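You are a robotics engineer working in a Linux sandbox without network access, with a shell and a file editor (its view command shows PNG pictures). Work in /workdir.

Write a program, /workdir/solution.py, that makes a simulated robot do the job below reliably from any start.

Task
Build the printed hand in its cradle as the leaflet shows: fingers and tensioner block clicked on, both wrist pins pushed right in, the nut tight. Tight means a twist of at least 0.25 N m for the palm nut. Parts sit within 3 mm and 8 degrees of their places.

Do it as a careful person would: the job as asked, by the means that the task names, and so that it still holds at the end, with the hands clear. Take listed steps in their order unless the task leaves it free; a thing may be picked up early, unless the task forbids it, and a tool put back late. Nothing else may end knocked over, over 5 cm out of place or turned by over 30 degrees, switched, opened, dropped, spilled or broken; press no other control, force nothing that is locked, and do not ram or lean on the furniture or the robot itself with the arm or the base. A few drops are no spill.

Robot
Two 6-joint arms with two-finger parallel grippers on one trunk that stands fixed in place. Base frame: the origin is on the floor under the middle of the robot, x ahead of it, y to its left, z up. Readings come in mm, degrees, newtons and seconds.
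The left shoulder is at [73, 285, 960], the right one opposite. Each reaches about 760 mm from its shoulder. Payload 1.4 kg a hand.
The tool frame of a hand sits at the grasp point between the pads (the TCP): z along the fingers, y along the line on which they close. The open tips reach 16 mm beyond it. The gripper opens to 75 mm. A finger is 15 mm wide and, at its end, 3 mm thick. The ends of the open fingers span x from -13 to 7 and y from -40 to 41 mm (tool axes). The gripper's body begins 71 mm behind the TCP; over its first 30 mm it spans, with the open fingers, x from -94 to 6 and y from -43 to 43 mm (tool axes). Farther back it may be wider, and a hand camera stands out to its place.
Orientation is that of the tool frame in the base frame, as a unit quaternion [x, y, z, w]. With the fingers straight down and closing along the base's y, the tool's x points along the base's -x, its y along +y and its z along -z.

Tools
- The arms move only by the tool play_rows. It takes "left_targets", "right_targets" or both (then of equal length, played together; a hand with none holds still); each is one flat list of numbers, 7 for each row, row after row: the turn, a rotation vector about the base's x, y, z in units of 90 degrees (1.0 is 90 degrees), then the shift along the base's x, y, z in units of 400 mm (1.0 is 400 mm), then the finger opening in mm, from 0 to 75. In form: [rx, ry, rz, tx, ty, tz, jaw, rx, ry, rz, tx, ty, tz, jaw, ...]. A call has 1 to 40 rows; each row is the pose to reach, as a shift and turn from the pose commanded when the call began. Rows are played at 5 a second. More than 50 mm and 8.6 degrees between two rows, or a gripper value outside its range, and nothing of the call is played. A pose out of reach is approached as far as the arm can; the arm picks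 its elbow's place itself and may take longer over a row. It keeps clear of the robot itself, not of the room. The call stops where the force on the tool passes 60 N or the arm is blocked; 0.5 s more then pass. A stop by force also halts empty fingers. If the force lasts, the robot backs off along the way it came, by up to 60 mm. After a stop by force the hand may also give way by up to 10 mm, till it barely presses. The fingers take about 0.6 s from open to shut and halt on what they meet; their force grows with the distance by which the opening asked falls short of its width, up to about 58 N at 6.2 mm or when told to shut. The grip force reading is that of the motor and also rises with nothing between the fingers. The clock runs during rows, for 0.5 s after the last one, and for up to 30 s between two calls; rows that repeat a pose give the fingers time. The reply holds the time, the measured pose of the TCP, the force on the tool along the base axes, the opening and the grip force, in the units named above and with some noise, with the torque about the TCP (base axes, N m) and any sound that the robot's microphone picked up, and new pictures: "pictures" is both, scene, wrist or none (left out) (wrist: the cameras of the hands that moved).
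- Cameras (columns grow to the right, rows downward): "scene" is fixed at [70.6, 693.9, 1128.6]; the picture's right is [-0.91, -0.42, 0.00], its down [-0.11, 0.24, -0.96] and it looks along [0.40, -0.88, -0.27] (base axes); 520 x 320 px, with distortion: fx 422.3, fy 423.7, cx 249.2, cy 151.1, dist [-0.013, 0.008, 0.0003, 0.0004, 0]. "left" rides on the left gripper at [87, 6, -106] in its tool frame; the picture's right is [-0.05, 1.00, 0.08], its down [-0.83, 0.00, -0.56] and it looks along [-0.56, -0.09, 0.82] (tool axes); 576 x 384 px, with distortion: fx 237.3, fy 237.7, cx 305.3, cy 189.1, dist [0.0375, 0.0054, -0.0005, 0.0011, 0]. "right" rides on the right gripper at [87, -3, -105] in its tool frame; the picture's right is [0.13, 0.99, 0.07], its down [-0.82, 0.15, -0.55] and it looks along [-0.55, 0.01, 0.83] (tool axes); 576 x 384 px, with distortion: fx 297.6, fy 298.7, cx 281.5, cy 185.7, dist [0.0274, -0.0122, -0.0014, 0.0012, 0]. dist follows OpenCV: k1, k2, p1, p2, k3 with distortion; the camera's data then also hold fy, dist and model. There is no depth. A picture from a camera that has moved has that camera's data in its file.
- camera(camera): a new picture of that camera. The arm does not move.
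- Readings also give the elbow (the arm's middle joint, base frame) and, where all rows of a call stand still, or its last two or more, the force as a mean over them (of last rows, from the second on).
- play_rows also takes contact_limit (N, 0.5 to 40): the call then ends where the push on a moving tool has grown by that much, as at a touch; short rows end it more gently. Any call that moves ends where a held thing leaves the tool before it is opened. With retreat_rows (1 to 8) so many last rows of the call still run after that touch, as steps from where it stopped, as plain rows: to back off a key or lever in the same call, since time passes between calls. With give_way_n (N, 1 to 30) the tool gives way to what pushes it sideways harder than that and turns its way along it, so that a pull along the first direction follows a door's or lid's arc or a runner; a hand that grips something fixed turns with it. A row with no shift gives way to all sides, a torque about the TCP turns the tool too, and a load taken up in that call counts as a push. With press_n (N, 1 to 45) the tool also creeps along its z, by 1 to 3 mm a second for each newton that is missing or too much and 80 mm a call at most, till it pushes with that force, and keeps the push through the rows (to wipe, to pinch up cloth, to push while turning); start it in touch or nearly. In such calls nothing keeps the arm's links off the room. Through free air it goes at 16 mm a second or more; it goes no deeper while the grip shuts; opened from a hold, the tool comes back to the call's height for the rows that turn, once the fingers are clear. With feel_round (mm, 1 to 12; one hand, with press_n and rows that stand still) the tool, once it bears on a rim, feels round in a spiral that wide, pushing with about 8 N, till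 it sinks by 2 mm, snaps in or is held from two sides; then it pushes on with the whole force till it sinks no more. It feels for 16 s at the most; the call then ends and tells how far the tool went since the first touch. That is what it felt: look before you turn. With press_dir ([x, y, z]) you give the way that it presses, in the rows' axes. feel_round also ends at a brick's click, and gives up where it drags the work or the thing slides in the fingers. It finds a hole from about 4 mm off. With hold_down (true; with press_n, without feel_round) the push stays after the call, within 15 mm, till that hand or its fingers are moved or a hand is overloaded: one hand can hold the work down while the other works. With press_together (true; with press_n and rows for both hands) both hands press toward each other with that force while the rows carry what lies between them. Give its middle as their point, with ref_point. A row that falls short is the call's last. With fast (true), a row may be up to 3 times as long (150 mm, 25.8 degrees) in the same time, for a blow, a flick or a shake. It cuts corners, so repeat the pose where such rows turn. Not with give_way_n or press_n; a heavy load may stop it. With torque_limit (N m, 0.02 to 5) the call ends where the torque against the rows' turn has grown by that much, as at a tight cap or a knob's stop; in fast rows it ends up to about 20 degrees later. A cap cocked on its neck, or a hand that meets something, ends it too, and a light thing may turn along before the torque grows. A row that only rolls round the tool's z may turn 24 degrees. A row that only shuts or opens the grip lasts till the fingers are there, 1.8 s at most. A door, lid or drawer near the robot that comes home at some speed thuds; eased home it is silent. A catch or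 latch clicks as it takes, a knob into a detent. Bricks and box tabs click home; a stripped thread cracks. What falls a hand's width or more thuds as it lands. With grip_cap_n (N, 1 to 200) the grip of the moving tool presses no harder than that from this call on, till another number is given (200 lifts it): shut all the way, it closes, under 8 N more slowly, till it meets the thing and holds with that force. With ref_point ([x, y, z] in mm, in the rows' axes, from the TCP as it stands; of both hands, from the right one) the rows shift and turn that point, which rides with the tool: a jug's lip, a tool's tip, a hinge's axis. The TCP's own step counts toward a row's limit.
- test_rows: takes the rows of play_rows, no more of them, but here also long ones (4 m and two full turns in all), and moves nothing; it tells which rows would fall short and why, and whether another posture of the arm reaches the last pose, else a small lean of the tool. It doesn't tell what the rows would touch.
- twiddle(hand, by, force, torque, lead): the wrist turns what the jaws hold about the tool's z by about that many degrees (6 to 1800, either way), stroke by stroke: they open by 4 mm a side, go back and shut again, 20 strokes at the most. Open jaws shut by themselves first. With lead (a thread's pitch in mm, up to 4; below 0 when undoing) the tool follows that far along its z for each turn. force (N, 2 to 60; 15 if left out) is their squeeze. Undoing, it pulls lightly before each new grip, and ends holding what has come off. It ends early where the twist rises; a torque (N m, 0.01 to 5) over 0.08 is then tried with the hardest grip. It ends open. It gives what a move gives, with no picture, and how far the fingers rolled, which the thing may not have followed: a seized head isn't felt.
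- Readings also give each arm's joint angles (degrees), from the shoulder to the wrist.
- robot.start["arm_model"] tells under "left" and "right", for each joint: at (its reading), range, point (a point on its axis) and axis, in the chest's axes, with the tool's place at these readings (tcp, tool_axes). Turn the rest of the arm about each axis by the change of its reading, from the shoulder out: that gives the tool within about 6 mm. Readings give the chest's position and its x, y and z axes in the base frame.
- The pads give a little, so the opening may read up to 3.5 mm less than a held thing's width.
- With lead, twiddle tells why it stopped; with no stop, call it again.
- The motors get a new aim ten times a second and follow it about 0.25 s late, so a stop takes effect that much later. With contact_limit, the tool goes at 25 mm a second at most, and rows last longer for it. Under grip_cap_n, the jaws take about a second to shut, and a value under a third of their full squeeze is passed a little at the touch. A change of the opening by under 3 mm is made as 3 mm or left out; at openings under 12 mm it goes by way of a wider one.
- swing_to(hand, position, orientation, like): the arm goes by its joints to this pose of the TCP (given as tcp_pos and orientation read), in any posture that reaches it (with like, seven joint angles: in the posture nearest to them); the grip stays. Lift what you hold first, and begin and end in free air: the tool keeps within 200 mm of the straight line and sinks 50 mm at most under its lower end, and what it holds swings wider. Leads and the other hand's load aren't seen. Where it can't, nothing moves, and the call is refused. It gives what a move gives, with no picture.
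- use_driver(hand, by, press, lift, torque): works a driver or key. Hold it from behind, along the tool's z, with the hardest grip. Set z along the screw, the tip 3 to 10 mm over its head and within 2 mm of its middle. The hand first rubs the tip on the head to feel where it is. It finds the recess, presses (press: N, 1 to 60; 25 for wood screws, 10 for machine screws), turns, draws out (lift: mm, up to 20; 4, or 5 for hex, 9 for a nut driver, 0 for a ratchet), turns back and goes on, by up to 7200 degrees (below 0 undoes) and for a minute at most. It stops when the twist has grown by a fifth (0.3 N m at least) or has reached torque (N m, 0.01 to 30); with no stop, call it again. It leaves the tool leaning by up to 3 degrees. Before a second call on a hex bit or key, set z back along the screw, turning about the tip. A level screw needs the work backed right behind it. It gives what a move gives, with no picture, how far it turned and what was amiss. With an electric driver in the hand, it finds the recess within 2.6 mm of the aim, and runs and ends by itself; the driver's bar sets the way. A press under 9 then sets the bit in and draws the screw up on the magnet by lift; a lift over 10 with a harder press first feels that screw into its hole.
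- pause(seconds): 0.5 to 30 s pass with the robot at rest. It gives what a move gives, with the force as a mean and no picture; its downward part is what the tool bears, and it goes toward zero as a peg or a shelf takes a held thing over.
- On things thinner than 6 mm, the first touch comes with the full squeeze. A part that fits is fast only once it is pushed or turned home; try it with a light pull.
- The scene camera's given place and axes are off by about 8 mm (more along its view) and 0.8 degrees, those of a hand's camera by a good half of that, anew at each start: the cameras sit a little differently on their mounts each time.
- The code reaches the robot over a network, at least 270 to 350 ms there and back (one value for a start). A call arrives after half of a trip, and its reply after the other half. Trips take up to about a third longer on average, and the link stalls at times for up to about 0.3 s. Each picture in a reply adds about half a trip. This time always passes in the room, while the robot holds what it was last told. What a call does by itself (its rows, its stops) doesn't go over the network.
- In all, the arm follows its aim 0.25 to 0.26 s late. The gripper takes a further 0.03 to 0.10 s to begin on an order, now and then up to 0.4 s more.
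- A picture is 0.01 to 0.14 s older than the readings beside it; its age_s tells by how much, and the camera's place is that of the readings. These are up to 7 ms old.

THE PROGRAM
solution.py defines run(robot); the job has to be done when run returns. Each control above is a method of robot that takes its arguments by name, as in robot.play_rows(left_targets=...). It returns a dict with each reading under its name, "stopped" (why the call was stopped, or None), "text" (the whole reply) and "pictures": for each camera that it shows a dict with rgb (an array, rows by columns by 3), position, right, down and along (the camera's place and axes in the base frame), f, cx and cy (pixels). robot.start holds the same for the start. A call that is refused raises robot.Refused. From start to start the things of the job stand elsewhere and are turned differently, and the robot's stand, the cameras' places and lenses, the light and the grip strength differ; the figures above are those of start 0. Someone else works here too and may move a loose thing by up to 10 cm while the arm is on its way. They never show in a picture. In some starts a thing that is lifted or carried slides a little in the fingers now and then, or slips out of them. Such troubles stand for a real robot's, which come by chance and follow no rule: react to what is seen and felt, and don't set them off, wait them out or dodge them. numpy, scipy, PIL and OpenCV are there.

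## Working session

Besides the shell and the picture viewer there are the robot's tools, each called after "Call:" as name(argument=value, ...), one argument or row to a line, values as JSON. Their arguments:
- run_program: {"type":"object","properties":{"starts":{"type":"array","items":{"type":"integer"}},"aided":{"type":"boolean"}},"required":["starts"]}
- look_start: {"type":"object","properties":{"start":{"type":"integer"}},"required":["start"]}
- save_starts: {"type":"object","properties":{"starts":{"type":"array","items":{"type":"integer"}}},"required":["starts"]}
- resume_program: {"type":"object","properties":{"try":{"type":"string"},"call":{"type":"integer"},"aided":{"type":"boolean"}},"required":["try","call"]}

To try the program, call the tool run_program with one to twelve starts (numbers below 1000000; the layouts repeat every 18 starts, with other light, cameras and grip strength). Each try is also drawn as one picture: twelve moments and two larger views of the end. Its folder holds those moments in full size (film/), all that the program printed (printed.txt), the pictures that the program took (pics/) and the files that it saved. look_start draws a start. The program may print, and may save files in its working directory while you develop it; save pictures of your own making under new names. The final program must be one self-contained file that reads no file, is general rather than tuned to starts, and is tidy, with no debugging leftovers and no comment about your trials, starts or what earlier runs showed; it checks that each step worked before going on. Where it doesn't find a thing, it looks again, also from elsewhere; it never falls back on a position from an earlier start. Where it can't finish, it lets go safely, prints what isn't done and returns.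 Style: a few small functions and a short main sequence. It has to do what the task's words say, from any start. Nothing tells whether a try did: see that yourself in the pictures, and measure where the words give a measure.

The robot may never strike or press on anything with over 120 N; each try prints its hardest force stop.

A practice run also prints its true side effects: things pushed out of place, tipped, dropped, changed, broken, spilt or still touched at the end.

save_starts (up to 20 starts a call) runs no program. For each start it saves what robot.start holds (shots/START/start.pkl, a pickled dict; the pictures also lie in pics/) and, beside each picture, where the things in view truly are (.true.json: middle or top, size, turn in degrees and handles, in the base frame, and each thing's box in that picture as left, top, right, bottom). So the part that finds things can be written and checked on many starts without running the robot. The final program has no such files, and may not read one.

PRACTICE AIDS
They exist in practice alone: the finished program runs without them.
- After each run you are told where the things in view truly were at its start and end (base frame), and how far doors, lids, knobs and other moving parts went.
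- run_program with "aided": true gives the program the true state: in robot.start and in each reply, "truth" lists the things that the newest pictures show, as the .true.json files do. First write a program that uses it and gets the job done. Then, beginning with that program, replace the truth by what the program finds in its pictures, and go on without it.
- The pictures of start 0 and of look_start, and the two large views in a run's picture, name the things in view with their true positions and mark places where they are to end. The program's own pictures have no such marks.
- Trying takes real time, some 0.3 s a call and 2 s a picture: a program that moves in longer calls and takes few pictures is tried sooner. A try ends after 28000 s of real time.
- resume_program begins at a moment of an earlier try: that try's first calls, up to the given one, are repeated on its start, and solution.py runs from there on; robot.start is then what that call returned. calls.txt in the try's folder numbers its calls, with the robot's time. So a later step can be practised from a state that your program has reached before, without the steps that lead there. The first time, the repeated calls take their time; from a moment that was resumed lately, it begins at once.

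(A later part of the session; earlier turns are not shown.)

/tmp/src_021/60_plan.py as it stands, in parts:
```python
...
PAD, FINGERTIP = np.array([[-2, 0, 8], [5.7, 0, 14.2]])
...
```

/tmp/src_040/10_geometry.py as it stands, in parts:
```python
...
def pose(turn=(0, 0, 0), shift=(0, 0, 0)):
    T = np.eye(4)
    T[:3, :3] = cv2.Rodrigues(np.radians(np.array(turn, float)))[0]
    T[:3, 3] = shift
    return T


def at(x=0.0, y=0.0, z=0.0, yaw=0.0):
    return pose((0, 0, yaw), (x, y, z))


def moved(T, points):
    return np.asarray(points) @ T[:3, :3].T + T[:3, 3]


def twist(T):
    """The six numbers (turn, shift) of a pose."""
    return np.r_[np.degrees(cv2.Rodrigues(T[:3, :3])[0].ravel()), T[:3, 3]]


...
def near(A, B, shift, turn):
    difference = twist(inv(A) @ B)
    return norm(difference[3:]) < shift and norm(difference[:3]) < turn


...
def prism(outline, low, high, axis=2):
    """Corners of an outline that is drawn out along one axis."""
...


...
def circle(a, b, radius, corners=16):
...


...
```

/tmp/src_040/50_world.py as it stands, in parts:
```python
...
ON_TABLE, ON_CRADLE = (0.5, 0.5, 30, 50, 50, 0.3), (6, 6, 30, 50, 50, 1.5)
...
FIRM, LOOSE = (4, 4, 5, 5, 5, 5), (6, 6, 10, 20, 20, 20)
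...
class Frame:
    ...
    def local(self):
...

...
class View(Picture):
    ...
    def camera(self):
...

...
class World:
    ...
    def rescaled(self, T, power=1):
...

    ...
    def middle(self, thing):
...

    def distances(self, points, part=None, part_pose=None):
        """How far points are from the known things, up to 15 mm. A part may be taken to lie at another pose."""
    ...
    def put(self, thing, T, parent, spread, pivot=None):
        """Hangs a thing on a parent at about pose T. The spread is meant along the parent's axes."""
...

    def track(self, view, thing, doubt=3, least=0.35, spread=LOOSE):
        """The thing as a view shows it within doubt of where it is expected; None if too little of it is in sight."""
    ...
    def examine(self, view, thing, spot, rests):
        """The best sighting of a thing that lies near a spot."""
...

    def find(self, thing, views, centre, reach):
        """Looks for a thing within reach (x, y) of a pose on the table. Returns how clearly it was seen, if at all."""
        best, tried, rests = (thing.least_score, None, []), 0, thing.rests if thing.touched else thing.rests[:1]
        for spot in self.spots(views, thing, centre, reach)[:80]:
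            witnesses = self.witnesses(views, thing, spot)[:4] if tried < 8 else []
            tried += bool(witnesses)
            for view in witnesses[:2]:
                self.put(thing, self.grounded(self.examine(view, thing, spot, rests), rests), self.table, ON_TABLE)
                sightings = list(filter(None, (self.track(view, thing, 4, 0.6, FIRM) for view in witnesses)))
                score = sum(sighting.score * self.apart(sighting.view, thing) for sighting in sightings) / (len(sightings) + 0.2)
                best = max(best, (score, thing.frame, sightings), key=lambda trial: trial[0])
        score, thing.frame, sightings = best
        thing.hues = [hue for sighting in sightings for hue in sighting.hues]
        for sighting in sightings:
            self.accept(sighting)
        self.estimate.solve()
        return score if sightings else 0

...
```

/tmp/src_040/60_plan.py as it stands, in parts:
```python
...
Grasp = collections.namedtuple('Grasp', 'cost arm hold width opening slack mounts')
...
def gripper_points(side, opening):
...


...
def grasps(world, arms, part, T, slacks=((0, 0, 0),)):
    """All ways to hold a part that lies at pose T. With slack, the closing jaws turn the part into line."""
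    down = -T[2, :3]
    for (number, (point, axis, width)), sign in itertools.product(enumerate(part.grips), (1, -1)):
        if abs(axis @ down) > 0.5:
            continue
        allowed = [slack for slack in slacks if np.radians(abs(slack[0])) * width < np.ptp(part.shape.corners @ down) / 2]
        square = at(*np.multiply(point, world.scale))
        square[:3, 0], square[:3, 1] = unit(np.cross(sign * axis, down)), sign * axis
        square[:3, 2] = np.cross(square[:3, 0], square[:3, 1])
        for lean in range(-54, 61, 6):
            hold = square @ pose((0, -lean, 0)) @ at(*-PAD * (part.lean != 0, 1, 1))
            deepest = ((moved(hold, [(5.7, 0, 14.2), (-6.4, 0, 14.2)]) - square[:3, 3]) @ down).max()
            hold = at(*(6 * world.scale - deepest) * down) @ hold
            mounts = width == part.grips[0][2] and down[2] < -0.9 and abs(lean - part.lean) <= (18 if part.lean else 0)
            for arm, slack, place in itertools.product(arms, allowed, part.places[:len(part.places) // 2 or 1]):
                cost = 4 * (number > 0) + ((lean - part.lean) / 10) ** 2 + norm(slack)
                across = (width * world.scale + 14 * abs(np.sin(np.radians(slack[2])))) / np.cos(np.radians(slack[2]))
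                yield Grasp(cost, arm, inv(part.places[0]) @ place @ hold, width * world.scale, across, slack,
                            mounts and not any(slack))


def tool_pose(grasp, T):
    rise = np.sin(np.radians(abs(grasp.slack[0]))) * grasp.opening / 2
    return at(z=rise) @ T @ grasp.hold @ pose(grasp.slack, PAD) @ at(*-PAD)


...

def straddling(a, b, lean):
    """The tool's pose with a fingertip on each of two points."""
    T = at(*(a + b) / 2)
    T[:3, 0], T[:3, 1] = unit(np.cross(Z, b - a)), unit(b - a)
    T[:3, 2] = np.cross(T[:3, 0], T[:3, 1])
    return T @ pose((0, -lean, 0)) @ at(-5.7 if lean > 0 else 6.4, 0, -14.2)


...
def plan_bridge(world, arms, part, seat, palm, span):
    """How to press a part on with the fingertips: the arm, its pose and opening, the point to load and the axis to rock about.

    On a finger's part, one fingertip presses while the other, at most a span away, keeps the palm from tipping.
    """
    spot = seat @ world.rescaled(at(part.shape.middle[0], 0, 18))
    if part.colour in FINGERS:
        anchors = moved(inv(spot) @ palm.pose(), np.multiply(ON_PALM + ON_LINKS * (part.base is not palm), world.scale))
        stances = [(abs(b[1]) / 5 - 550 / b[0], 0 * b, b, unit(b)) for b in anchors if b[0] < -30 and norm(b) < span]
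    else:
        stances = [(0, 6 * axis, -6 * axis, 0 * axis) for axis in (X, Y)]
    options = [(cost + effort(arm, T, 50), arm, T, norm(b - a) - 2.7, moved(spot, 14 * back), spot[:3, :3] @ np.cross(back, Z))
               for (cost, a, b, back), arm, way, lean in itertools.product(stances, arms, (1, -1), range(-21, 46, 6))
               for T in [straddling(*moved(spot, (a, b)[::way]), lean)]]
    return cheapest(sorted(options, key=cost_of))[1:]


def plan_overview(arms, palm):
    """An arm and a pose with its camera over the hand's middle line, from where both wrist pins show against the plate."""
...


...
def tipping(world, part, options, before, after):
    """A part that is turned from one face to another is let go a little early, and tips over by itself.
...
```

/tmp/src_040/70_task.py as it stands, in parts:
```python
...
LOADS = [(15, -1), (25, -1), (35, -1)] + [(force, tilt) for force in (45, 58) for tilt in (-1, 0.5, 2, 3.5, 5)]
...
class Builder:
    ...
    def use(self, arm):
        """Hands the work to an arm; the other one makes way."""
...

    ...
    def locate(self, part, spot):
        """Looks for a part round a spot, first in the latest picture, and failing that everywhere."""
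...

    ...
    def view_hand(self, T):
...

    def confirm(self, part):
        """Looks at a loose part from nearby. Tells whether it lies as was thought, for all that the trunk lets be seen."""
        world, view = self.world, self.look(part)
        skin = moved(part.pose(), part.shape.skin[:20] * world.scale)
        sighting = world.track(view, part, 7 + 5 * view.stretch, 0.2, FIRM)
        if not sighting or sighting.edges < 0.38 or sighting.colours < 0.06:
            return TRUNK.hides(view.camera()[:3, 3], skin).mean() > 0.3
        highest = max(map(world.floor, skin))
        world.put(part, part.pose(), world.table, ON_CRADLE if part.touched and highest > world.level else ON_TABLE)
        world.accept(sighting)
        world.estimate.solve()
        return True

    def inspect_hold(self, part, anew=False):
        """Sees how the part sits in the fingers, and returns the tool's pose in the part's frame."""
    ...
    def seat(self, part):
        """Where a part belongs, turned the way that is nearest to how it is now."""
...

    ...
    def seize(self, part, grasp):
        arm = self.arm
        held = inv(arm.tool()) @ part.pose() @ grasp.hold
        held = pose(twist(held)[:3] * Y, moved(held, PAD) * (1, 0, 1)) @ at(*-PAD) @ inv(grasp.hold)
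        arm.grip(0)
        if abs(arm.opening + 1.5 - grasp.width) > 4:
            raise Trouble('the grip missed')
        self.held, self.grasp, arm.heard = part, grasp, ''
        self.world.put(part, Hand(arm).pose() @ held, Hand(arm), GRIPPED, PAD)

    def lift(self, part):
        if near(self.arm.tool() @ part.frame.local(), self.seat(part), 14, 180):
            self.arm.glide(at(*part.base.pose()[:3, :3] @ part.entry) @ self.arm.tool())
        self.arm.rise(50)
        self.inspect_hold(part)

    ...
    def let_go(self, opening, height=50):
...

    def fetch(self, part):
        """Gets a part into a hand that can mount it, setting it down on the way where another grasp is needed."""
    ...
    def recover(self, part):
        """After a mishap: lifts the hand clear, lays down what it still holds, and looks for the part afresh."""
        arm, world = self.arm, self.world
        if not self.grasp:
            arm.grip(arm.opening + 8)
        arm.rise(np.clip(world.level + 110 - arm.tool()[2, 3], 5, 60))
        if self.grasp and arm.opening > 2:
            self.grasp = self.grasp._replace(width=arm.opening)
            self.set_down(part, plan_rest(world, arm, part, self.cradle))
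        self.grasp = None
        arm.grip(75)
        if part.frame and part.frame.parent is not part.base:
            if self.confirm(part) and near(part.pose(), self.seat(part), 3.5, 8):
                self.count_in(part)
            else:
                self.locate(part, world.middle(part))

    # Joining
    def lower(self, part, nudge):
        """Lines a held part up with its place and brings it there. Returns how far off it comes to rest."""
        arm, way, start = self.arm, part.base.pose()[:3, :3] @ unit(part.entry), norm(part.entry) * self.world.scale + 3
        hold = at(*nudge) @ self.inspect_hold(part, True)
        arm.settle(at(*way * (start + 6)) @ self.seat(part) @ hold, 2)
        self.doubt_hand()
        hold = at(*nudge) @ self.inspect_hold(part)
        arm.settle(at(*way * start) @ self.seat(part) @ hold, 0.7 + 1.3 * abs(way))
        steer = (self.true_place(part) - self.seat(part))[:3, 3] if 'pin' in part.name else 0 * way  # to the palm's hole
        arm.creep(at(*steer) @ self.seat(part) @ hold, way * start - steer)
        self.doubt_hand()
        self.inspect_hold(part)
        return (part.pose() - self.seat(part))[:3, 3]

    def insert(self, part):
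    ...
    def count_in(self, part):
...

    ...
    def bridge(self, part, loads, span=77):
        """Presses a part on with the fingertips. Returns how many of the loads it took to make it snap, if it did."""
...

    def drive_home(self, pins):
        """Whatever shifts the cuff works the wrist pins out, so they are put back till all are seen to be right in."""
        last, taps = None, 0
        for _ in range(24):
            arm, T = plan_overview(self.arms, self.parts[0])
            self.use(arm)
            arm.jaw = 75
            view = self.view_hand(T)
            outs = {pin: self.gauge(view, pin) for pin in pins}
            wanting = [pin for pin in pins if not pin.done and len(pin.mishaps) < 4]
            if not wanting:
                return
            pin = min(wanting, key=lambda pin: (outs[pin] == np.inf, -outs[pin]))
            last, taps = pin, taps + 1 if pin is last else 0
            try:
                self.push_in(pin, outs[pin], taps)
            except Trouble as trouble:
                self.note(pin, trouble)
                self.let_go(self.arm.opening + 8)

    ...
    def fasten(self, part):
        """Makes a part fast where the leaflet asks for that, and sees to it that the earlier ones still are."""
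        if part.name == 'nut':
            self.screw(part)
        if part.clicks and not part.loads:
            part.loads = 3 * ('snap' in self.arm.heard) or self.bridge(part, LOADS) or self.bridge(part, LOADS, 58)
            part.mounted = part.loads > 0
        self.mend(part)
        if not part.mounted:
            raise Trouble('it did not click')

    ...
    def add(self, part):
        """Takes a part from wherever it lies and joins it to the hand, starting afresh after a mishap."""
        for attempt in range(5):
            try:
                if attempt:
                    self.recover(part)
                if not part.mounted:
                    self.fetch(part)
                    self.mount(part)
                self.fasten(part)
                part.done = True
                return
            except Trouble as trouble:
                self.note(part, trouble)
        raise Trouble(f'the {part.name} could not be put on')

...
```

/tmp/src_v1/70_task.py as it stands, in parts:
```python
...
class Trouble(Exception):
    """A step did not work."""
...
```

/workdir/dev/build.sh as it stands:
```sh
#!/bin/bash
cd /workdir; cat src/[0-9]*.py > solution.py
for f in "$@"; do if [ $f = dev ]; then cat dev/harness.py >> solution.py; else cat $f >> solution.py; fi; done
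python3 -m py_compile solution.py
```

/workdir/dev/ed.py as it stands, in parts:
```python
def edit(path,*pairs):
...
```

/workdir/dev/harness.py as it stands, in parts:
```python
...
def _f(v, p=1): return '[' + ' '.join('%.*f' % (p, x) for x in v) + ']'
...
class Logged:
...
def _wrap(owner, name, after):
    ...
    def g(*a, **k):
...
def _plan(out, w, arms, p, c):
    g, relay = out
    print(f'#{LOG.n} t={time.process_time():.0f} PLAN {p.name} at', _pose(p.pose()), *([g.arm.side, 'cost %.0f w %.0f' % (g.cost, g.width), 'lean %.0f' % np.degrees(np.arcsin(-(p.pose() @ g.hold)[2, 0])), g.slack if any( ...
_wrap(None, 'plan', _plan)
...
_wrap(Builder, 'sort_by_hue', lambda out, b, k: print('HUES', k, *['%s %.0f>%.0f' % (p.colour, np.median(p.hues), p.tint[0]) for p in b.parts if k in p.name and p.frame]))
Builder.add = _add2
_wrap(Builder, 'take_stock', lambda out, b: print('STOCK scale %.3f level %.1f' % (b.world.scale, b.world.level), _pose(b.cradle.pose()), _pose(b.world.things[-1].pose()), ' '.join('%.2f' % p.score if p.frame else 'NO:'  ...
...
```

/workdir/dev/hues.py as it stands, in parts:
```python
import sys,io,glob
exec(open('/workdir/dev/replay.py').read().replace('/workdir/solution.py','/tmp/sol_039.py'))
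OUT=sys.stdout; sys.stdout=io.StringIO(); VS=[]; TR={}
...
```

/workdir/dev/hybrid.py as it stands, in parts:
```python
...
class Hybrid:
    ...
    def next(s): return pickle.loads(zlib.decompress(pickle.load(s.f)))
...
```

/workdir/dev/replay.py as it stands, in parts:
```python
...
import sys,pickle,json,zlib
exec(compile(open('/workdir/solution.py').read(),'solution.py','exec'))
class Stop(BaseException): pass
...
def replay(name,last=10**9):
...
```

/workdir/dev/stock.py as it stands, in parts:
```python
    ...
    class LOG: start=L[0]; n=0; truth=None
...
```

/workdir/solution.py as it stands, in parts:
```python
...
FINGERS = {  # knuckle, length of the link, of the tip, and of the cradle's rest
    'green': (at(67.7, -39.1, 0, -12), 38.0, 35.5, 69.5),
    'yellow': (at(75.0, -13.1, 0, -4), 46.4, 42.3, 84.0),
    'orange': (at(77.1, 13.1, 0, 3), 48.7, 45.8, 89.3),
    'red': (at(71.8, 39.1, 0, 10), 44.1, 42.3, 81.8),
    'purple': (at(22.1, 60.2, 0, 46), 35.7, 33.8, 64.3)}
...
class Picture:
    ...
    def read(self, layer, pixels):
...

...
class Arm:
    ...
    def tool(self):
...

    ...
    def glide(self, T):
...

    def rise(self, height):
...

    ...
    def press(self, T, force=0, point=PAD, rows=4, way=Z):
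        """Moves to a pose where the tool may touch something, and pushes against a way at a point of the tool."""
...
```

```bash
cd /workdir; cat > /tmp/r2.py <<'EOF'
import sys,io,inspect
exec(open('/workdir/dev/replay.py').read().replace('/workdir/solution.py','/tmp/sol_040.py'))
OUT=sys.stdout; sys.stdout=io.StringIO()
def lk(out,b,*a):
    names=[f.function for f in inspect.stack(0)]; s=getattr(b.parts[0],'seen',None)
    if 'lower' in names or 'drive_home' in names and 'tap' not in names: print(('O' if 'lower' not in names else '')+('%.0f'%(100*s.edges) if s else '-'),end=' ',file=OUT,flush=True)
_wrap(Builder,'look',lk)
_wrap(Builder,'mount',lambda out,b,p:print(''.join(w[0] for w in p.name.split())+'|',end=' ',file=OUT))
for name in sys.argv[1:]: replay(name); print(file=OUT)
EOF
(python3 /tmp/r2.py 040_start131 040_start138 > /tmp/p1.txt 2>&1 &); (python3 /tmp/r2.py 040_start140 040_start114 > /tmp/p2.txt 2>&1 &)
cat > /tmp/e2.py <<'EOF'
import sys; sys.path.insert(0,'/workdir/dev')
from ed import edit
edit('src/50_world.py',
 ("""                best = max(best, (score, thing.frame, sightings), key=lambda trial: trial[0])
""","""                if score > best[0] and self.vacant(thing):
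                    best = score, thing.frame, sightings
"""),
 ("""    def find(self, thing""",'''    def vacant(self, thing):
        """Tells whether a thing's place isn't taken by another one."""
        return all(norm(self.middle(other) - self.middle(thing)) > 10 for other in self.things if other.frame and other is not thing)

    def find(self, thing'''))
edit('src/60_plan.py',
 ("""                yield Grasp(cost, arm, inv(part.places[0]) @ place @ hold, width * world.scale, across, slack,
                            mounts and not any(slack))
""","""                yield Grasp(cost, arm, inv(part.places[0]) @ place @ hold, width * world.scale, across,
                            hold[:3, :3].T @ square[:3, :3] @ slack, mounts and not any(slack))
"""),
 ("""    rise = np.sin(np.radians(abs(grasp.slack[0]))) * grasp.opening / 2
    return at(z=rise) @ T @ grasp.hold @ pose(grasp.slack, PAD) @ at(*-PAD)
""","""    tool = T @ grasp.hold @ pose(grasp.slack, PAD) @ at(*-PAD)
    return at(z=any(grasp.slack) * abs(tool[2, 1]) * grasp.opening / 2) @ tool
"""),
 ("""def straddling(""",'''def plan_lift(world, arm, part):
    """A small shift that gets a gripped part and the fingertips out from under whatever overhangs them."""
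    fingers = gripper_points(arm.side, round(arm.opening))
    points = np.vstack([moved(part.pose(), part.shape.corners * world.scale), moved(arm.tool(), fingers[fingers[:, 2] > -10])])
    swept = np.vstack([points + height * Z for height in range(8, 50, 8)])
    shifts = [0 * Z, *(shift for reach in (5, 10, 15) for shift in prism(circle(0, 0, reach, 8), 2, 2)[:8])]
    return max(shifts, key=lambda shift: min(world.distances(swept + shift, part, at()).min(), 3) - norm(shift) / 5)


def straddling('''),
 ("""    if part.colour in FINGERS:
        anchors""","""    if part.colour in FINGERS and span:
        anchors"""),
 ("""    On a finger's part, one fingertip presses while the other, at most a span away, keeps the palm from tipping.
""","""    On a finger's part, one fingertip presses while the other, at most a span away, keeps the palm from tipping.
    With no span, both press.
"""))
edit('src/70_task.py',
 ("""        if near(self.arm.tool() @ part.frame.local(), self.seat(part), 14, 180):
            self.arm.glide(at(*part.base.pose()[:3, :3] @ part.entry) @ self.arm.tool())
        self.arm.rise(50)
""","""        arm = self.arm
        seated = part is self.parts[0] or near(arm.tool() @ part.frame.local(), self.seat(part), 14, 180)
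        shift = part.base.pose()[:3, :3] @ part.entry if seated else plan_lift(self.world, arm, part)
        if any(shift):
            arm.glide(at(*shift) @ arm.tool())
        arm.rise(50)
"""),
 ("""            if self.confirm(part) and near(part.pose(), self.seat(part), 3.5, 8):
                self.count_in(part)
            else:
                self.locate(part, world.middle(part))
""",'''            if not (self.confirm(part) and near(part.pose(), self.seat(part), 15, 25)):
                self.locate(part, world.middle(part))
            elif near(part.pose(), self.seat(part), 3.5, 8):
                self.count_in(part)

    def dislodged(self):
        """Tells whether the latest picture shows the palm's place without the palm."""
        palm = self.parts[0]
        sighting = palm.mounted and self.world.track(self.arm.view, palm, 4, 0.1, FIRM)
        return bool(sighting) and sighting.edges < 0.25

    def reseat(self):
        """Puts the hand back if it has been knocked off the cradle's pegs."""
        world, palm, view = self.world, self.parts[0], self.overview()
        if self.dislodged():
            sighting = world.examine(view, palm, world.middle(palm), palm.rests)
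            T = view.camera() @ world.rescaled(sighting.pose)
            if sighting.edges > 0.35 and not near(T, self.seat(palm), 4, 3):
                world.put(palm, T, world.table, ON_CRADLE)
                palm.mounted = False
                self.add(palm)
'''),
 ("""    def confirm(self, part):""",'''    def overview(self):
        arm, T = plan_overview(self.arms, self.parts[0])
        self.use(arm)
        arm.jaw = 75
        return self.view_hand(T)

    def confirm(self, part):'''),
 ("""            arm, T = plan_overview(self.arms, self.parts[0])
            self.use(arm)
            arm.jaw = 75
            view = self.view_hand(T)
""","""            view = self.overview()
"""),
 ("""        hold = at(*nudge) @ self.inspect_hold(part)
""","""        hold = at(*nudge) @ self.inspect_hold(part)
        if not part.mishaps and self.dislodged():
            raise Trouble('the hand is not in its cradle')
"""),
 ("""            part.loads = 3 * ('snap' in self.arm.heard) or self.bridge(part, LOADS) or self.bridge(part, LOADS, 58)
""","""            pressed = (self.bridge(part, LOADS, span) for span in (77, 58, 0))
            part.loads = 3 if 'snap' in self.arm.heard else next(filter(None, pressed), 0)
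"""),
 ("""                    self.recover(part)
                if not part.mounted:""","""                    self.recover(part)
                if attempt and self.parts[0].mounted:
                    self.reseat()
                if not part.mounted:"""))
edit('dev/harness.py',
 ("g.slack if any(g.slack) else ''","'slack' + _f(g.slack, 0) if any(g.slack) else ''"),
 ("Builder.add = _add2","_wrap(None, 'plan_lift', lambda out, *a: any(out) and print(f'  #{LOG.n} SHIFT', _f(out, 0)))\nBuilder.add = _add2"))
EOF
python3 /tmp/e2.py; dev/build.sh dev; grep -n "def circle" -A5 src/10_geometry.py; grep -n "def prism" -A5 src/10_geometry.py; grep -n "def depths" -A6 src/*.py; cat dev/t_all.py; sleep 420; cat /tmp/p1.txt /tmp/p2.txt
```

```text
91:def circle(a, b, radius, corners=16):
92-    angle = np.arange(corners) * 2 * np.pi / corners
93-    return np.c_[a + radius * np.cos(angle), b + radius * np.sin(angle)]
94-
95-
96-def mirrored(outline, axis):
81:def prism(outline, low, high, axis=2):
82-    """Corners of an outline that is drawn out along one axis."""
83-    outline = np.array(outline, float)
84-    return np.vstack([np.insert(outline, axis, level, axis=1) for level in (low, high)])
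85-
86-
src/10_geometry.py:162:    def depths(self, points):
src/10_geometry.py-163-        """About how far each point lies outside each solid."""
src/10_geometry.py-164-        return np.maximum.reduceat(self._along_normals(points) + np.float32(self.planes[:, 3]), self.first_plane, axis=1)
src/10_geometry.py-165-
src/10_geometry.py-166-    def _crossings(self, eye, points, margin):
src/10_geometry.py-167-        """How far along the lines from eye to the points each plane is passed inwards, and the shape is met."""
src/10_geometry.py-168-        rate = self._along_normals(points - eye) + np.float32(1e-9)
exec(open('dev/stock.py').read())
import io; OUT=sys.stdout; sys.stdout=io.StringIO()
for s in map(int,sys.argv[1:]):
    b,w=load(s); out=[]
    for p in b.parts:
        seq=''
        try:
            for k in range(4):
                if not p.frame: seq='?'; g=mountings(w,b.arms,p)[0]; break
                g,relay=plan(w,b.arms,p,b.cradle); seq+='%s%.0f'%(g.arm.side[0],g.cost)+'DRAG'*(not g.width)
                if relay is None: break
                w.put(p,relay,w.table,ON_TABLE)
        except Trouble as t: seq+='FAIL'
        w.put(p,p.base.pose()@w.rescaled(p.places[0]),p.base,IN_PLACE)
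        if p.clicks:
            arm,T,o,*a=plan_bridge(w,b.arms,p,p.pose(),b.parts[0],77)
            seq+='/%s%.0f,%.0f'%(arm.side[0].upper(),arm.strain(T),np.degrees(np.arccos(-T[2,2])))
        if p.name=='cuff':
            arm,T=plan_overview(b.arms,b.parts[0]); seq+='/O%s%.0f,%.0f,%.0f'%(arm.side[0].upper(),arm.strain(T),np.degrees(np.arccos(-T[2,2])),T[0,0])
        if p.name=='nut': seq+='/%d'%(7*len(plan_stroke(g.arm,p.pose()@at(z=7))))
        out.append(seq)
    print(s,*out,flush=True,file=OUT)
67 68 67 p| 66 68 71 gl| 67 67 68 yl| 64 65 65 ol| 68 68 70 rl| 69 70 73 pl| 67 67 64 gt| 69 64 63 yt| - 66 62 ot| 61 62 62 rt| 72 69 69 pt| 63 64 65 tb| 65 61 60 c| 56 58 57 n| - 46 48 46 40 45 c| 67 65 51 fwp| O55 64 65 64 swp| O54 O54 42 34 30 tb| O53 
64 62 60 p| 62 66 68 gl| 58 62 62 yl| 58 62 64 ol| 57 61 63 rl| 62 66 66 pl| - 58 57 55 57 61 gt| - - 49 yt| - - 48 ot| - - 55 rt| - - 57 rt| - - 56 rt| - - 55 rt| - 66 69 64 64 61 p| 64 65 65 gl| 64 61 63 yl| 63 64 64 ol| 66 66 67 rl| 66 68 69 pl| - 66 60 gt| - 62 59 yt| - - 55 ot| - 57 62 rt| 63 65 68 pt| 60 60 60 tb| 62 57 57 c| 51 53 53 n| - 45 47 46 45 40 c| 69 70 59 fwp| O50 62 62 66 swp| O51 35 41 48 tb| O49 
70 71 70 p| 65 71 71 gl| 64 70 71 yl| 63 69 69 ol| 65 71 70 rl| 66 67 71 pl| 62 63 69 gt| - 65 68 yt| - 65 66 ot| - 62 60 rt| 68 69 69 pt| 65 69 65 tb| 67 63 62 
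```

```bash
cd /workdir; pkill -f /tmp/r2.py; python3 - <<'EOF'
import sys; sys.path.insert(0,'/workdir/dev')
from ed import edit
edit('src/50_world.py',("""        return all(norm(self.middle(other) - self.middle(thing)) > 10 for other in self.things if other.frame and other is not thing)
""","""        others = [other for other in self.things[1:] if other.frame and other is not thing]
        return all(norm(self.middle(other) - self.middle(thing)) > 10 for other in others)
"""))
edit('dev/t_all.py',("                if relay is None: break\n","""                g.arm.tool=lambda:p.pose()@g.hold; g.arm.opening=g.width; sh=plan_lift(w,g.arm,p); del g.arm.tool
                seq+='~%s'%_f(g.slack,0)*int(any(g.slack))+'^%.0f'%norm(sh[:2])*int(any(sh))
                if relay is None: break
"""))
EOF
dev/build.sh dev; (python3 dev/t_all.py 18 19 20 21 22 23 > /tmp/a1.txt 2>&1 &); python3 dev/t_all.py 24 25 26 29 30 32 > /tmp/a2.txt 2>&1; sleep 15; cat /tmp/a1.txt /tmp/a2.txt | sed -E 's,/O?[RL][0-9]+\,[-0-9\,]+,,g'
```

```text
18 r3 r8r2 r3 r0r2 r4 r0r2 r9 r5 r12 l0r3 r32~[0 0 -23]^10r2 r3 r5 r16r2/245 l8r3 r8 r4 r2
19 l3r4 ? r2r2 r8 r2 r10 r2 r4r2 l2r2 r0r2 r2 r5r3 r5 r1/238 r6 r14 r22~[12 0 1]r2 r4
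20 r7 r6r2 r3 r2 l0r2 r3 r0r2 l0r2 r2 r2 r6DRAGr5 r4 r5 r1/238 r2 r2 r2 r2
21 r6 r3 r2 r2 r3 r2 r2 r2 r0r2 r2 r9r2 r9DRAGr6r3 r5 r1/245 l10r2 r2 r5 ?
22 r2 r4r2 r2 r0r2 r2 r0r2 r2 r1r2 r3 r3 r2 r14 r5 r1/238 r9 r2 r10r2 r3
24 l3r4 r4 r10r4 ? r6r4 r0r2 r10r5 r5 r6 r0r5 ? ? r7 l0r1/238 l29r3 r10r2 r6r2 r2
25 l10 l4 l9l3 l3 l3 l18 l9l3 r12l3 r0l3 l7l3 l0l2 l3 l5 r0l1/238 l13l4 l4 l6l2 l4
26 r4r2 r14 r4 r13r2 r0r2 r0r2 r0r2 r5 l6r2 l0r2 r3r2 r3 r5 r1/245 r8r2 r2 r3r2 r2
29 l3 l5 r0l5 r0l5 l0l4 r0l3 l9 r0l13 r0l13 r6l8 l32~[10 0 -7]l3 r0l2 l10 l2/238 l12l2 r9l7 r59l2 l10
30 l3r8r4 r4 r0r4 r4 r0r4 r3 r6 r0r7 r0r9 r9 r4 r2r2 l29~[12 0 16]r5 l6r3/238 l0r5 l1r2 l0r12 r6
32 ? r0l1 r0l1 r0l1 r9l1 l1 r1l1 l2 l0l2 l2 l6l1 ? l5 l1/238 l2 l5 l2 l9
```

```bash
cd /workdir; tail -1 /tmp/a1.txt | sed -E 's,/O?[RL][0-9]+\,[-0-9\,]+,,g'; cat > /tmp/x1.py <<'EOF'
ONLY=('palm','red','purple','bar','cover')
_add3 = Builder.add; _bridge = Builder.bridge
def _knock(b, p):
    if p.name == 'tendon bar':
        palm = b.parts[0]; palm.mounted = False; b.fetch(palm); r = np.random.default_rng(LOG.n)
        T = b.seat(palm) @ at(r.uniform(10, 18), r.uniform(-8, 8), 8, r.uniform(-7, 7)) @ inv(palm.frame.local())
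        b.arm.glide(at(z=10) @ T); b.arm.press(T); b.count_in(palm); b.let_go(30); print('KNOCKED')
    _add3(b, p)
Builder.add = _knock
Builder.bridge = lambda b, p, loads, span=77: _bridge(b, p, loads, {77: 0, 58: 77, 0: 58}[span] if p.name == 'red tip' and loads is LOADS else span)
EOF
dev/build.sh dev /tmp/x1.py; cat > /tmp/t_mock2.py <<'EOF'
import sys,io
exec(open('/workdir/dev/replay.py').read())
ONLY=None
b=replay('040_start126',73); print(b.dislodged()); b.overview=lambda:b.arm.view; b.dislodged=lambda:True
_wrap(World,'examine',lambda out,*a:print('examined',out.edges,_f(twist(inv(b.seat(b.parts[0]))@out.view.camera()@b.world.rescaled(out.pose)))))
b.reseat(); print(plan_bridge(b.world,b.arms,b.parts[9],b.parts[0].pose(),b.parts[0],0)[2:])
EOF
python3 /tmp/t_mock2.py | tail -6 | cut -c1-200
```

```text
23 r5 r0r1 r1 r2 r6 r14r1 l0r1 r0r1 r1 r2 r5r1 r3 r5 r1/238 l14r2 l0r2 r3 r2
  #73 FAST palm True real=47
#73 t=48 PLAN green link at [617 -126 744 95 0] right cost 8 w 52 lean 30  relay [379 -56 744 120 0]
False
examined 0.54461116 [0.8 -0.5 0.5 -0.1 -0.3 1.6]
  #73 BRIDGE right [9] [6 41 76 51 2 -5]
(np.float64(9.3), array([ 479.9, -267.6,  781.2]), array([0., 0., 0.]))
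```

Call:
run_program(
  starts=[126,144,138,156,128,129],
  aided=true,
)

```text
start 126: the program ran to its end; ended at 1625 s after 901 calls; force stops 0; side effects: hand cover is still touched; picture: runs/041_start126/film.png
truly, at the start (base frame, mm): printed palm middle [301.0, -70.0, 761.0], turned -76.0 degrees; tendon bar middle [381.0, -658.0, 750.0], turned -165.0 degrees; palm cover middle [454.0, -21.0, 747.0], turned -97.0 degrees; forearm cuff middle [618.0, 162.0, 769.0], turned -154.0 degrees; wrist pin middle [435.0, -423.0, 751.0], turned 164.0 degrees; wrist pin middle [496.0, -397.0, 751.0], turned -48.0 degrees; thumb link middle [323.0, 97.0, 751.0], turned 57.0 degrees; thumb tip middle [618.0, -189.0, 751.0], turned 121.0 degrees; finger link middle [539.0, -462.0, 751.0], turned -23.0 degrees; finger tip middle [487.0, 114.0, 751.0], turned 56.0 degrees; finger link middle [416.0, -121.0, 751.0], turned 94.0 degrees; finger tip middle [477.0, -737.0, 751.0], turned -156.0 degrees; finger link middle [306.0, -442.0, 751.0], turned 136.0 degrees; finger tip middle [282.0, -330.0, 751.0], turned 168.0 degrees; finger link middle [616.0, -106.0, 751.0], turned 17.0 degrees; finger tip middle [565.0, 11.0, 751.0], turned -27.0 degrees
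truly, at the end (base frame, mm): printed palm middle [527.0, -263.0, 782.0], turned -92.0 degrees; tendon bar middle [369.0, 80.0, 750.0], turned -90.0 degrees; palm cover middle [478.0, -268.0, 807.0], turned -84.0 degrees; forearm cuff middle [618.0, 162.0, 769.0], turned -154.0 degrees; wrist pin middle [435.0, -423.0, 751.0], turned 164.0 degrees; wrist pin middle [496.0, -397.0, 751.0], turned -48.0 degrees; thumb link middle [540.0, -201.0, 772.0], turned -93.0 degrees; thumb tip middle [561.0, -180.0, 772.0], turned -93.0 degrees; finger link middle [596.0, -233.0, 772.0], turned -93.0 degrees; finger tip middle [635.0, -229.0, 772.0], turned -93.0 degrees; finger link middle [416.0, -121.0, 751.0], turned 94.0 degrees; finger tip middle [477.0, -737.0, 751.0], turned -156.0 degrees; finger link middle [306.0, -442.0, 751.0], turned 136.0 degrees; finger tip middle [282.0, -330.0, 751.0], turned 168.0 degrees; finger link middle [616.0, -106.0, 751.0], turned 17.0 degrees; finger tip middle [565.0, 11.0, 751.0], turned -27.0 degrees

start 144: the program ran to its end; ended at 1248 s after 752 calls; force stops 0; side effects: none; picture: runs/041_start144/film.png
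truly, at the start (base frame, mm): printed palm middle [301.0, -71.0, 761.0], turned -76.0 degrees; tendon bar middle [381.0, -658.0, 750.0], turned -165.0 degrees; palm cover middle [454.0, -21.0, 747.0], turned -97.0 degrees; forearm cuff middle [618.0, 162.0, 769.0], turned -154.0 degrees; wrist pin middle [435.0, -423.0, 751.0], turned 164.0 degrees; wrist pin middle [496.0, -397.0, 751.0], turned -48.0 degrees; thumb link middle [323.0, 97.0, 751.0], turned 57.0 degrees; thumb tip middle [618.0, -189.0, 751.0], turned 121.0 degrees; finger link middle [539.0, -462.0, 751.0], turned -23.0 degrees; finger tip middle [488.0, 114.0, 751.0], turned 56.0 degrees; finger link middle [416.0, -121.0, 751.0], turned 94.0 degrees; finger tip middle [477.0, -737.0, 751.0], turned -156.0 degrees; finger link middle [306.0, -442.0, 751.0], turned 136.0 degrees; finger tip middle [282.0, -330.0, 751.0], turned 168.0 degrees; finger link middle [616.0, -106.0, 751.0], turned 17.0 degrees; finger tip middle [565.0, 11.0, 751.0], turned -27.0 degrees
truly, at the end (base frame, mm): printed palm middle [487.0, -256.0, 782.0], turned -84.0 degrees; tendon bar middle [490.0, -266.0, 775.0], turned -85.0 degrees; palm cover middle [477.0, -268.0, 789.0], turned -84.0 degrees; forearm cuff middle [618.0, 162.0, 769.0], turned -154.0 degrees; wrist pin middle [435.0, -423.0, 751.0], turned 164.0 degrees; wrist pin middle [496.0, -397.0, 751.0], turned -48.0 degrees; thumb link middle [490.0, -192.0, 772.0], turned -84.0 degrees; thumb tip middle [508.0, -169.0, 772.0], turned -84.0 degrees; finger link middle [550.0, -215.0, 772.0], turned -84.0 degrees; finger tip middle [587.0, -205.0, 772.0], turned -84.0 degrees; finger link middle [416.0, -121.0, 751.0], turned 94.0 degrees; finger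 tip middle [477.0, -737.0, 751.0], turned -156.0 degrees; finger link middle [306.0, -442.0, 751.0], turned 136.0 degrees; finger tip middle [282.0, -330.0, 751.0], turned 168.0 degrees; finger link middle [616.0, -106.0, 751.0], turned 17.0 degrees; finger tip middle [565.0, 11.0, 751.0], turned -27.0 degrees

start 138: the program ran to its end; ended at 1493 s after 901 calls; force stops 0; side effects: the hand isn't clear of hand bar; picture: runs/041_start138/film.png
truly, at the start (base frame, mm): printed palm middle [616.0, 276.0, 762.0], turned 114.0 degrees; tendon bar middle [269.0, 106.0, 750.0], turned -91.0 degrees; palm cover middle [659.0, 153.0, 748.0], turned 32.0 degrees; forearm cuff middle [473.0, 92.0, 769.0], turned 77.0 degrees; wrist pin middle [338.0, 149.0, 751.0], turned 139.0 degrees; wrist pin middle [485.0, 292.0, 751.0], turned -105.0 degrees; thumb link middle [337.0, -488.0, 752.0], turned 167.0 degrees; thumb tip middle [453.0, -242.0, 752.0], turned 168.0 degrees; finger link middle [428.0, -438.0, 752.0], turned 111.0 degrees; finger tip middle [279.0, -208.0, 752.0], turned -170.0 degrees; finger link middle [285.0, -7.0, 752.0], turned -5.0 degrees; finger tip middle [298.0, -285.0, 752.0], turned 139.0 degrees; finger link middle [535.0, -326.0, 752.0], turned 146.0 degrees; finger tip middle [404.0, -504.0, 752.0], turned 14.0 degrees; finger link middle [395.0, -406.0, 752.0], turned -64.0 degrees; finger tip middle [478.0, -413.0, 752.0], turned -143.0 degrees
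truly, at the end (base frame, mm): printed palm middle [504.0, -103.0, 786.0], turned -85.0 degrees; tendon bar middle [269.0, 106.0, 750.0], turned -91.0 degrees; palm cover middle [659.0, 153.0, 748.0], turned 32.0 degrees; forearm cuff middle [473.0, 92.0, 769.0], turned 77.0 degrees; wrist pin middle [338.0, 149.0, 751.0], turned 139.0 degrees; wrist pin middle [485.0, 292.0, 751.0], turned -105.0 degrees; finger link middle [565.0, -65.0, 773.0], turned -85.0 degrees; finger tip middle [484.0, -564.0, 752.0], turned 100.0 degrees; finger link middle [285.0, -7.0, 752.0], turned -5.0 degrees; finger tip middle [298.0, -285.0, 752.0], turned 139.0 degrees; finger link middle [535.0, -326.0, 752.0], turned 146.0 degrees; finger tip middle [404.0, -504.0, 752.0], turned 14.0 degrees; finger link middle [395.0, -406.0, 752.0], turned -64.0 degrees; finger tip middle [478.0, -413.0, 752.0], turned -143.0 degrees; palm nut middle [595.0, 123.0, 749.0], turned 69.0 degrees; tensioner block middle [616.0, -415.0, 751.0], turned -108.0 degrees

start 156: the program ran to its end; ended at 1009 s after 636 calls; force stops 0; side effects: none; picture: runs/041_start156/film.png
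truly, at the start (base frame, mm): printed palm middle [617.0, 276.0, 762.0], turned 114.0 degrees; tendon bar middle [269.0, 106.0, 750.0], turned -91.0 degrees; palm cover middle [659.0, 153.0, 748.0], turned 32.0 degrees; forearm cuff middle [473.0, 92.0, 769.0], turned 77.0 degrees; wrist pin middle [338.0, 149.0, 751.0], turned 139.0 degrees; wrist pin middle [485.0, 292.0, 751.0], turned -105.0 degrees; thumb link middle [337.0, -489.0, 752.0], turned 167.0 degrees; thumb tip middle [453.0, -242.0, 752.0], turned 168.0 degrees; finger link middle [428.0, -439.0, 752.0], turned 111.0 degrees; finger tip middle [279.0, -208.0, 752.0], turned -170.0 degrees; finger link middle [285.0, -7.0, 752.0], turned -5.0 degrees; finger tip middle [298.0, -285.0, 752.0], turned 139.0 degrees; finger link middle [535.0, -326.0, 752.0], turned 146.0 degrees; finger tip middle [404.0, -504.0, 752.0], turned 14.0 degrees; finger link middle [395.0, -406.0, 752.0], turned -64.0 degrees; finger tip middle [478.0, -413.0, 752.0], turned -143.0 degrees
truly, at the end (base frame, mm): printed palm middle [485.0, -101.0, 782.0], turned -84.0 degrees; palm cover middle [476.0, -112.0, 788.0], turned -85.0 degrees; forearm cuff middle [473.0, 92.0, 769.0], turned 77.0 degrees; wrist pin middle [274.0, 51.0, 751.0], turned -49.0 degrees; wrist pin middle [485.0, 292.0, 751.0], turned -105.0 degrees; thumb link middle [489.0, -40.0, 772.0], turned -85.0 degrees; thumb tip middle [506.0, -18.0, 772.0], turned -84.0 degrees; finger link middle [547.0, -63.0, 772.0], turned -84.0 degrees; finger link middle [285.0, -7.0, 752.0], turned -5.0 degrees; finger tip middle [298.0, -285.0, 752.0], turned 139.0 degrees; finger link middle [535.0, -326.0, 752.0], turned 146.0 degrees; finger tip middle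 [404.0, -504.0, 752.0], turned 14.0 degrees; finger link middle [395.0, -406.0, 752.0], turned -64.0 degrees; finger tip middle [478.0, -413.0, 752.0], turned -143.0 degrees; tensioner block middle [616.0, -416.0, 751.0], turned -108.0 degrees

start 128: the program ran to its end; ended at 1366 s after 901 calls; force stops 0; side effects: hand palm is still touched; picture: runs/041_start128/film.png
truly, at the start (base frame, mm): printed palm middle [276.0, -181.0, 764.0], turned 53.0 degrees; tendon bar middle [360.0, -467.0, 754.0], turned 103.0 degrees; palm cover middle [352.0, 9.0, 752.0], turned -101.0 degrees; forearm cuff middle [461.0, -92.0, 771.0], turned 14.0 degrees; wrist pin middle [439.0, -225.0, 755.0], turned -110.0 degrees; wrist pin middle [318.0, -536.0, 755.0], turned 60.0 degrees; thumb link middle [239.0, 29.0, 756.0], turned -161.0 degrees; thumb tip middle [197.0, -331.0, 756.0], turned -137.0 degrees; finger link middle [386.0, 136.0, 756.0], turned 36.0 degrees; finger tip middle [192.0, -545.0, 756.0], turned 128.0 degrees; finger link middle [248.0, -474.0, 756.0], turned -65.0 degrees; finger tip middle [370.0, -559.0, 756.0], turned 174.0 degrees; finger link middle [436.0, -482.0, 756.0], turned -3.0 degrees; finger tip middle [518.0, 59.0, 756.0], turned 50.0 degrees; finger link middle [412.0, -720.0, 756.0], turned 127.0 degrees; finger tip middle [258.0, -583.0, 756.0], turned 23.0 degrees
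truly, at the end (base frame, mm): printed palm middle [369.0, -340.0, 800.0], turned -93.0 degrees; tendon bar middle [314.0, -123.0, 754.0], turned 92.0 degrees; palm cover middle [352.0, 9.0, 752.0], turned -101.0 degrees; forearm cuff middle [461.0, -92.0, 771.0], turned 14.0 degrees; wrist pin middle [439.0, -225.0, 755.0], turned -110.0 degrees; wrist pin middle [318.0, -536.0, 755.0], turned 60.0 degrees; thumb link middle [381.0, -285.0, 791.0], turned -94.0 degrees; thumb tip middle [400.0, -267.0, 792.0], turned -94.0 degrees; finger link middle [431.0, -314.0, 791.0], turned -92.0 degrees; finger tip middle [465.0, -310.0, 791.0], turned -93.0 degrees; finger link middle [248.0, -474.0, 756.0], turned -65.0 degrees; finger tip middle [370.0, -559.0, 756.0], turned 174.0 degrees; finger link middle [436.0, -482.0, 756.0], turned -3.0 degrees; finger tip middle [518.0, 59.0, 756.0], turned 50.0 degrees; finger link middle [412.0, -720.0, 756.0], turned 127.0 degrees; finger tip middle [258.0, -583.0, 756.0], turned 23.0 degrees

start 129: the program ran to its end; ended at 1504 s after 901 calls; force stops 1, the hardest at 60 N; side effects: hand palm is still touched; hand thumb link is still touched; picture: runs/041_start129/film.png
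truly, at the start (base frame, mm): printed palm middle [234.0, -111.0, 749.0], turned -73.0 degrees; tendon bar middle [183.0, -349.0, 739.0], turned 5.0 degrees; palm cover middle [486.0, -71.0, 737.0], turned 0.0 degrees; forearm cuff middle [633.0, 8.0, 756.0], turned -120.0 degrees; wrist pin middle [226.0, 6.0, 740.0], turned 144.0 degrees; wrist pin middle [253.0, -571.0, 740.0], turned 69.0 degrees; thumb link middle [311.0, -198.0, 741.0], turned -160.0 degrees; thumb tip middle [282.0, -850.0, 741.0], turned -128.0 degrees; finger link middle [477.0, -619.0, 741.0], turned -165.0 degrees; finger tip middle [401.0, -579.0, 741.0], turned -160.0 degrees; finger link middle [442.0, -117.0, 741.0], turned -128.0 degrees; finger tip middle [140.0, -631.0, 741.0], turned -23.0 degrees; finger link middle [418.0, 48.0, 741.0], turned -34.0 degrees; finger tip middle [175.0, -756.0, 741.0], turned -79.0 degrees; finger link middle [292.0, 128.0, 741.0], turned -77.0 degrees; finger tip middle [535.0, -262.0, 741.0], turned 23.0 degrees
truly, at the end (base frame, mm): printed palm middle [367.0, -344.0, 768.0], turned -94.0 degrees; tendon bar middle [183.0, -349.0, 739.0], turned 5.0 degrees; palm cover middle [486.0, -71.0, 737.0], turned 0.0 degrees; forearm cuff middle [633.0, 8.0, 756.0], turned -120.0 degrees; wrist pin middle [253.0, -571.0, 740.0], turned 69.0 degrees; thumb link middle [380.0, -289.0, 760.0], turned -95.0 degrees; thumb tip middle [282.0, -850.0, 741.0], turned -128.0 degrees; finger link middle [429.0, -319.0, 761.0], turned -94.0 degrees; finger tip middle [463.0, -316.0, 760.0], turned -95.0 degrees; finger link middle [442.0, -117.0, 741.0], turned -128.0 degrees; finger tip middle [140.0, -631.0, 741.0], turned -23.0 degrees; finger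 link middle [418.0, 48.0, 741.0], turned -34.0 degrees; finger tip middle [175.0, -756.0, 741.0], turned -79.0 degrees; finger tip middle [535.0, -262.0, 741.0], turned 23.0 degrees; palm nut middle [282.0, -488.0, 738.0], turned 96.0 degrees; tensioner block middle [353.0, -805.0, 740.0], turned -155.0 degrees
```

```bash
cd /workdir && python3 dev/brief.py 041 | cut -c1-420
```

```text
126:  | 46 palmL. | 80 rlLBsB. | 125 pl+LBsB. | 190 rt+LBBBsB. | 289 pt <n on something>++LBsB. | 375 palm | 389 tb < in its cradle>+LLLLLL < did not go in>+ <nd was held up>+ <nd was held up>+?+ <nd was held up> FAIL | 649 cover < in its cradle>+LLLLLL < did not go in>++LLLLLL < did not go in>+L ENOUGH Error
128:  | 54 palmL. | 84 rl+LBsB. | 146 plLs. | 175 rtLBBBsB. | 246 pt <he grip missed>++ <he grip missed>++?++L <nd was held up>+LLLLLLBsB. | 659 palm | 696 tb < in its cradle> | 751 palmLLLLL ENOUGH Error
129:  | 59 palmL. | 87 rlLBsB. | 127 plLs. | 155 rtLBBB(pop)BBsBBBBBBBBBBBBBB(pop)BBBBBBBBBBBBBBBBBBBBBBBBBBBBBBBBBBBBBBBBBBBBBBB <click on again> | 869 palmLB ENOUGH Error
138:  | 57 palm++L. | 135 rl+LBsB. | 202 plLs. | 240 rtLBbBBBBB < did not click>+?LBbBBBBB < did not click> | 498 palmL. | 536 rt?? <he grip missed>?++LLLLLL < did not go in>+LLLLLL < did not go in> FAIL | 815 ptLBsB. | 869 palm | 891 tb ENOUGH Error
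144:  | 46 palmL. | 75 rlLBsB. | 121 pl+?+LBsB. | 193 rt+LBBBsB. | 288 pt <he grip missed>?++LBsB. | 377 palm | 391 tb < in its cradle>+ <nd was held up>+LLLLLL < did not go in>+L <nd was held up>+LL. | 683 coverL.ttt
156:  | 41 palm++D <e measured one>?+?+L. | 151 rl+Ls. | 201 plLBsB. | 255 rtLs. | 287 ptLs. | 325 palm | 341 tb+ < in its cradle> | 393 palmL. | 432 tbLLLLLL. | 539 cover+L.ttt
```

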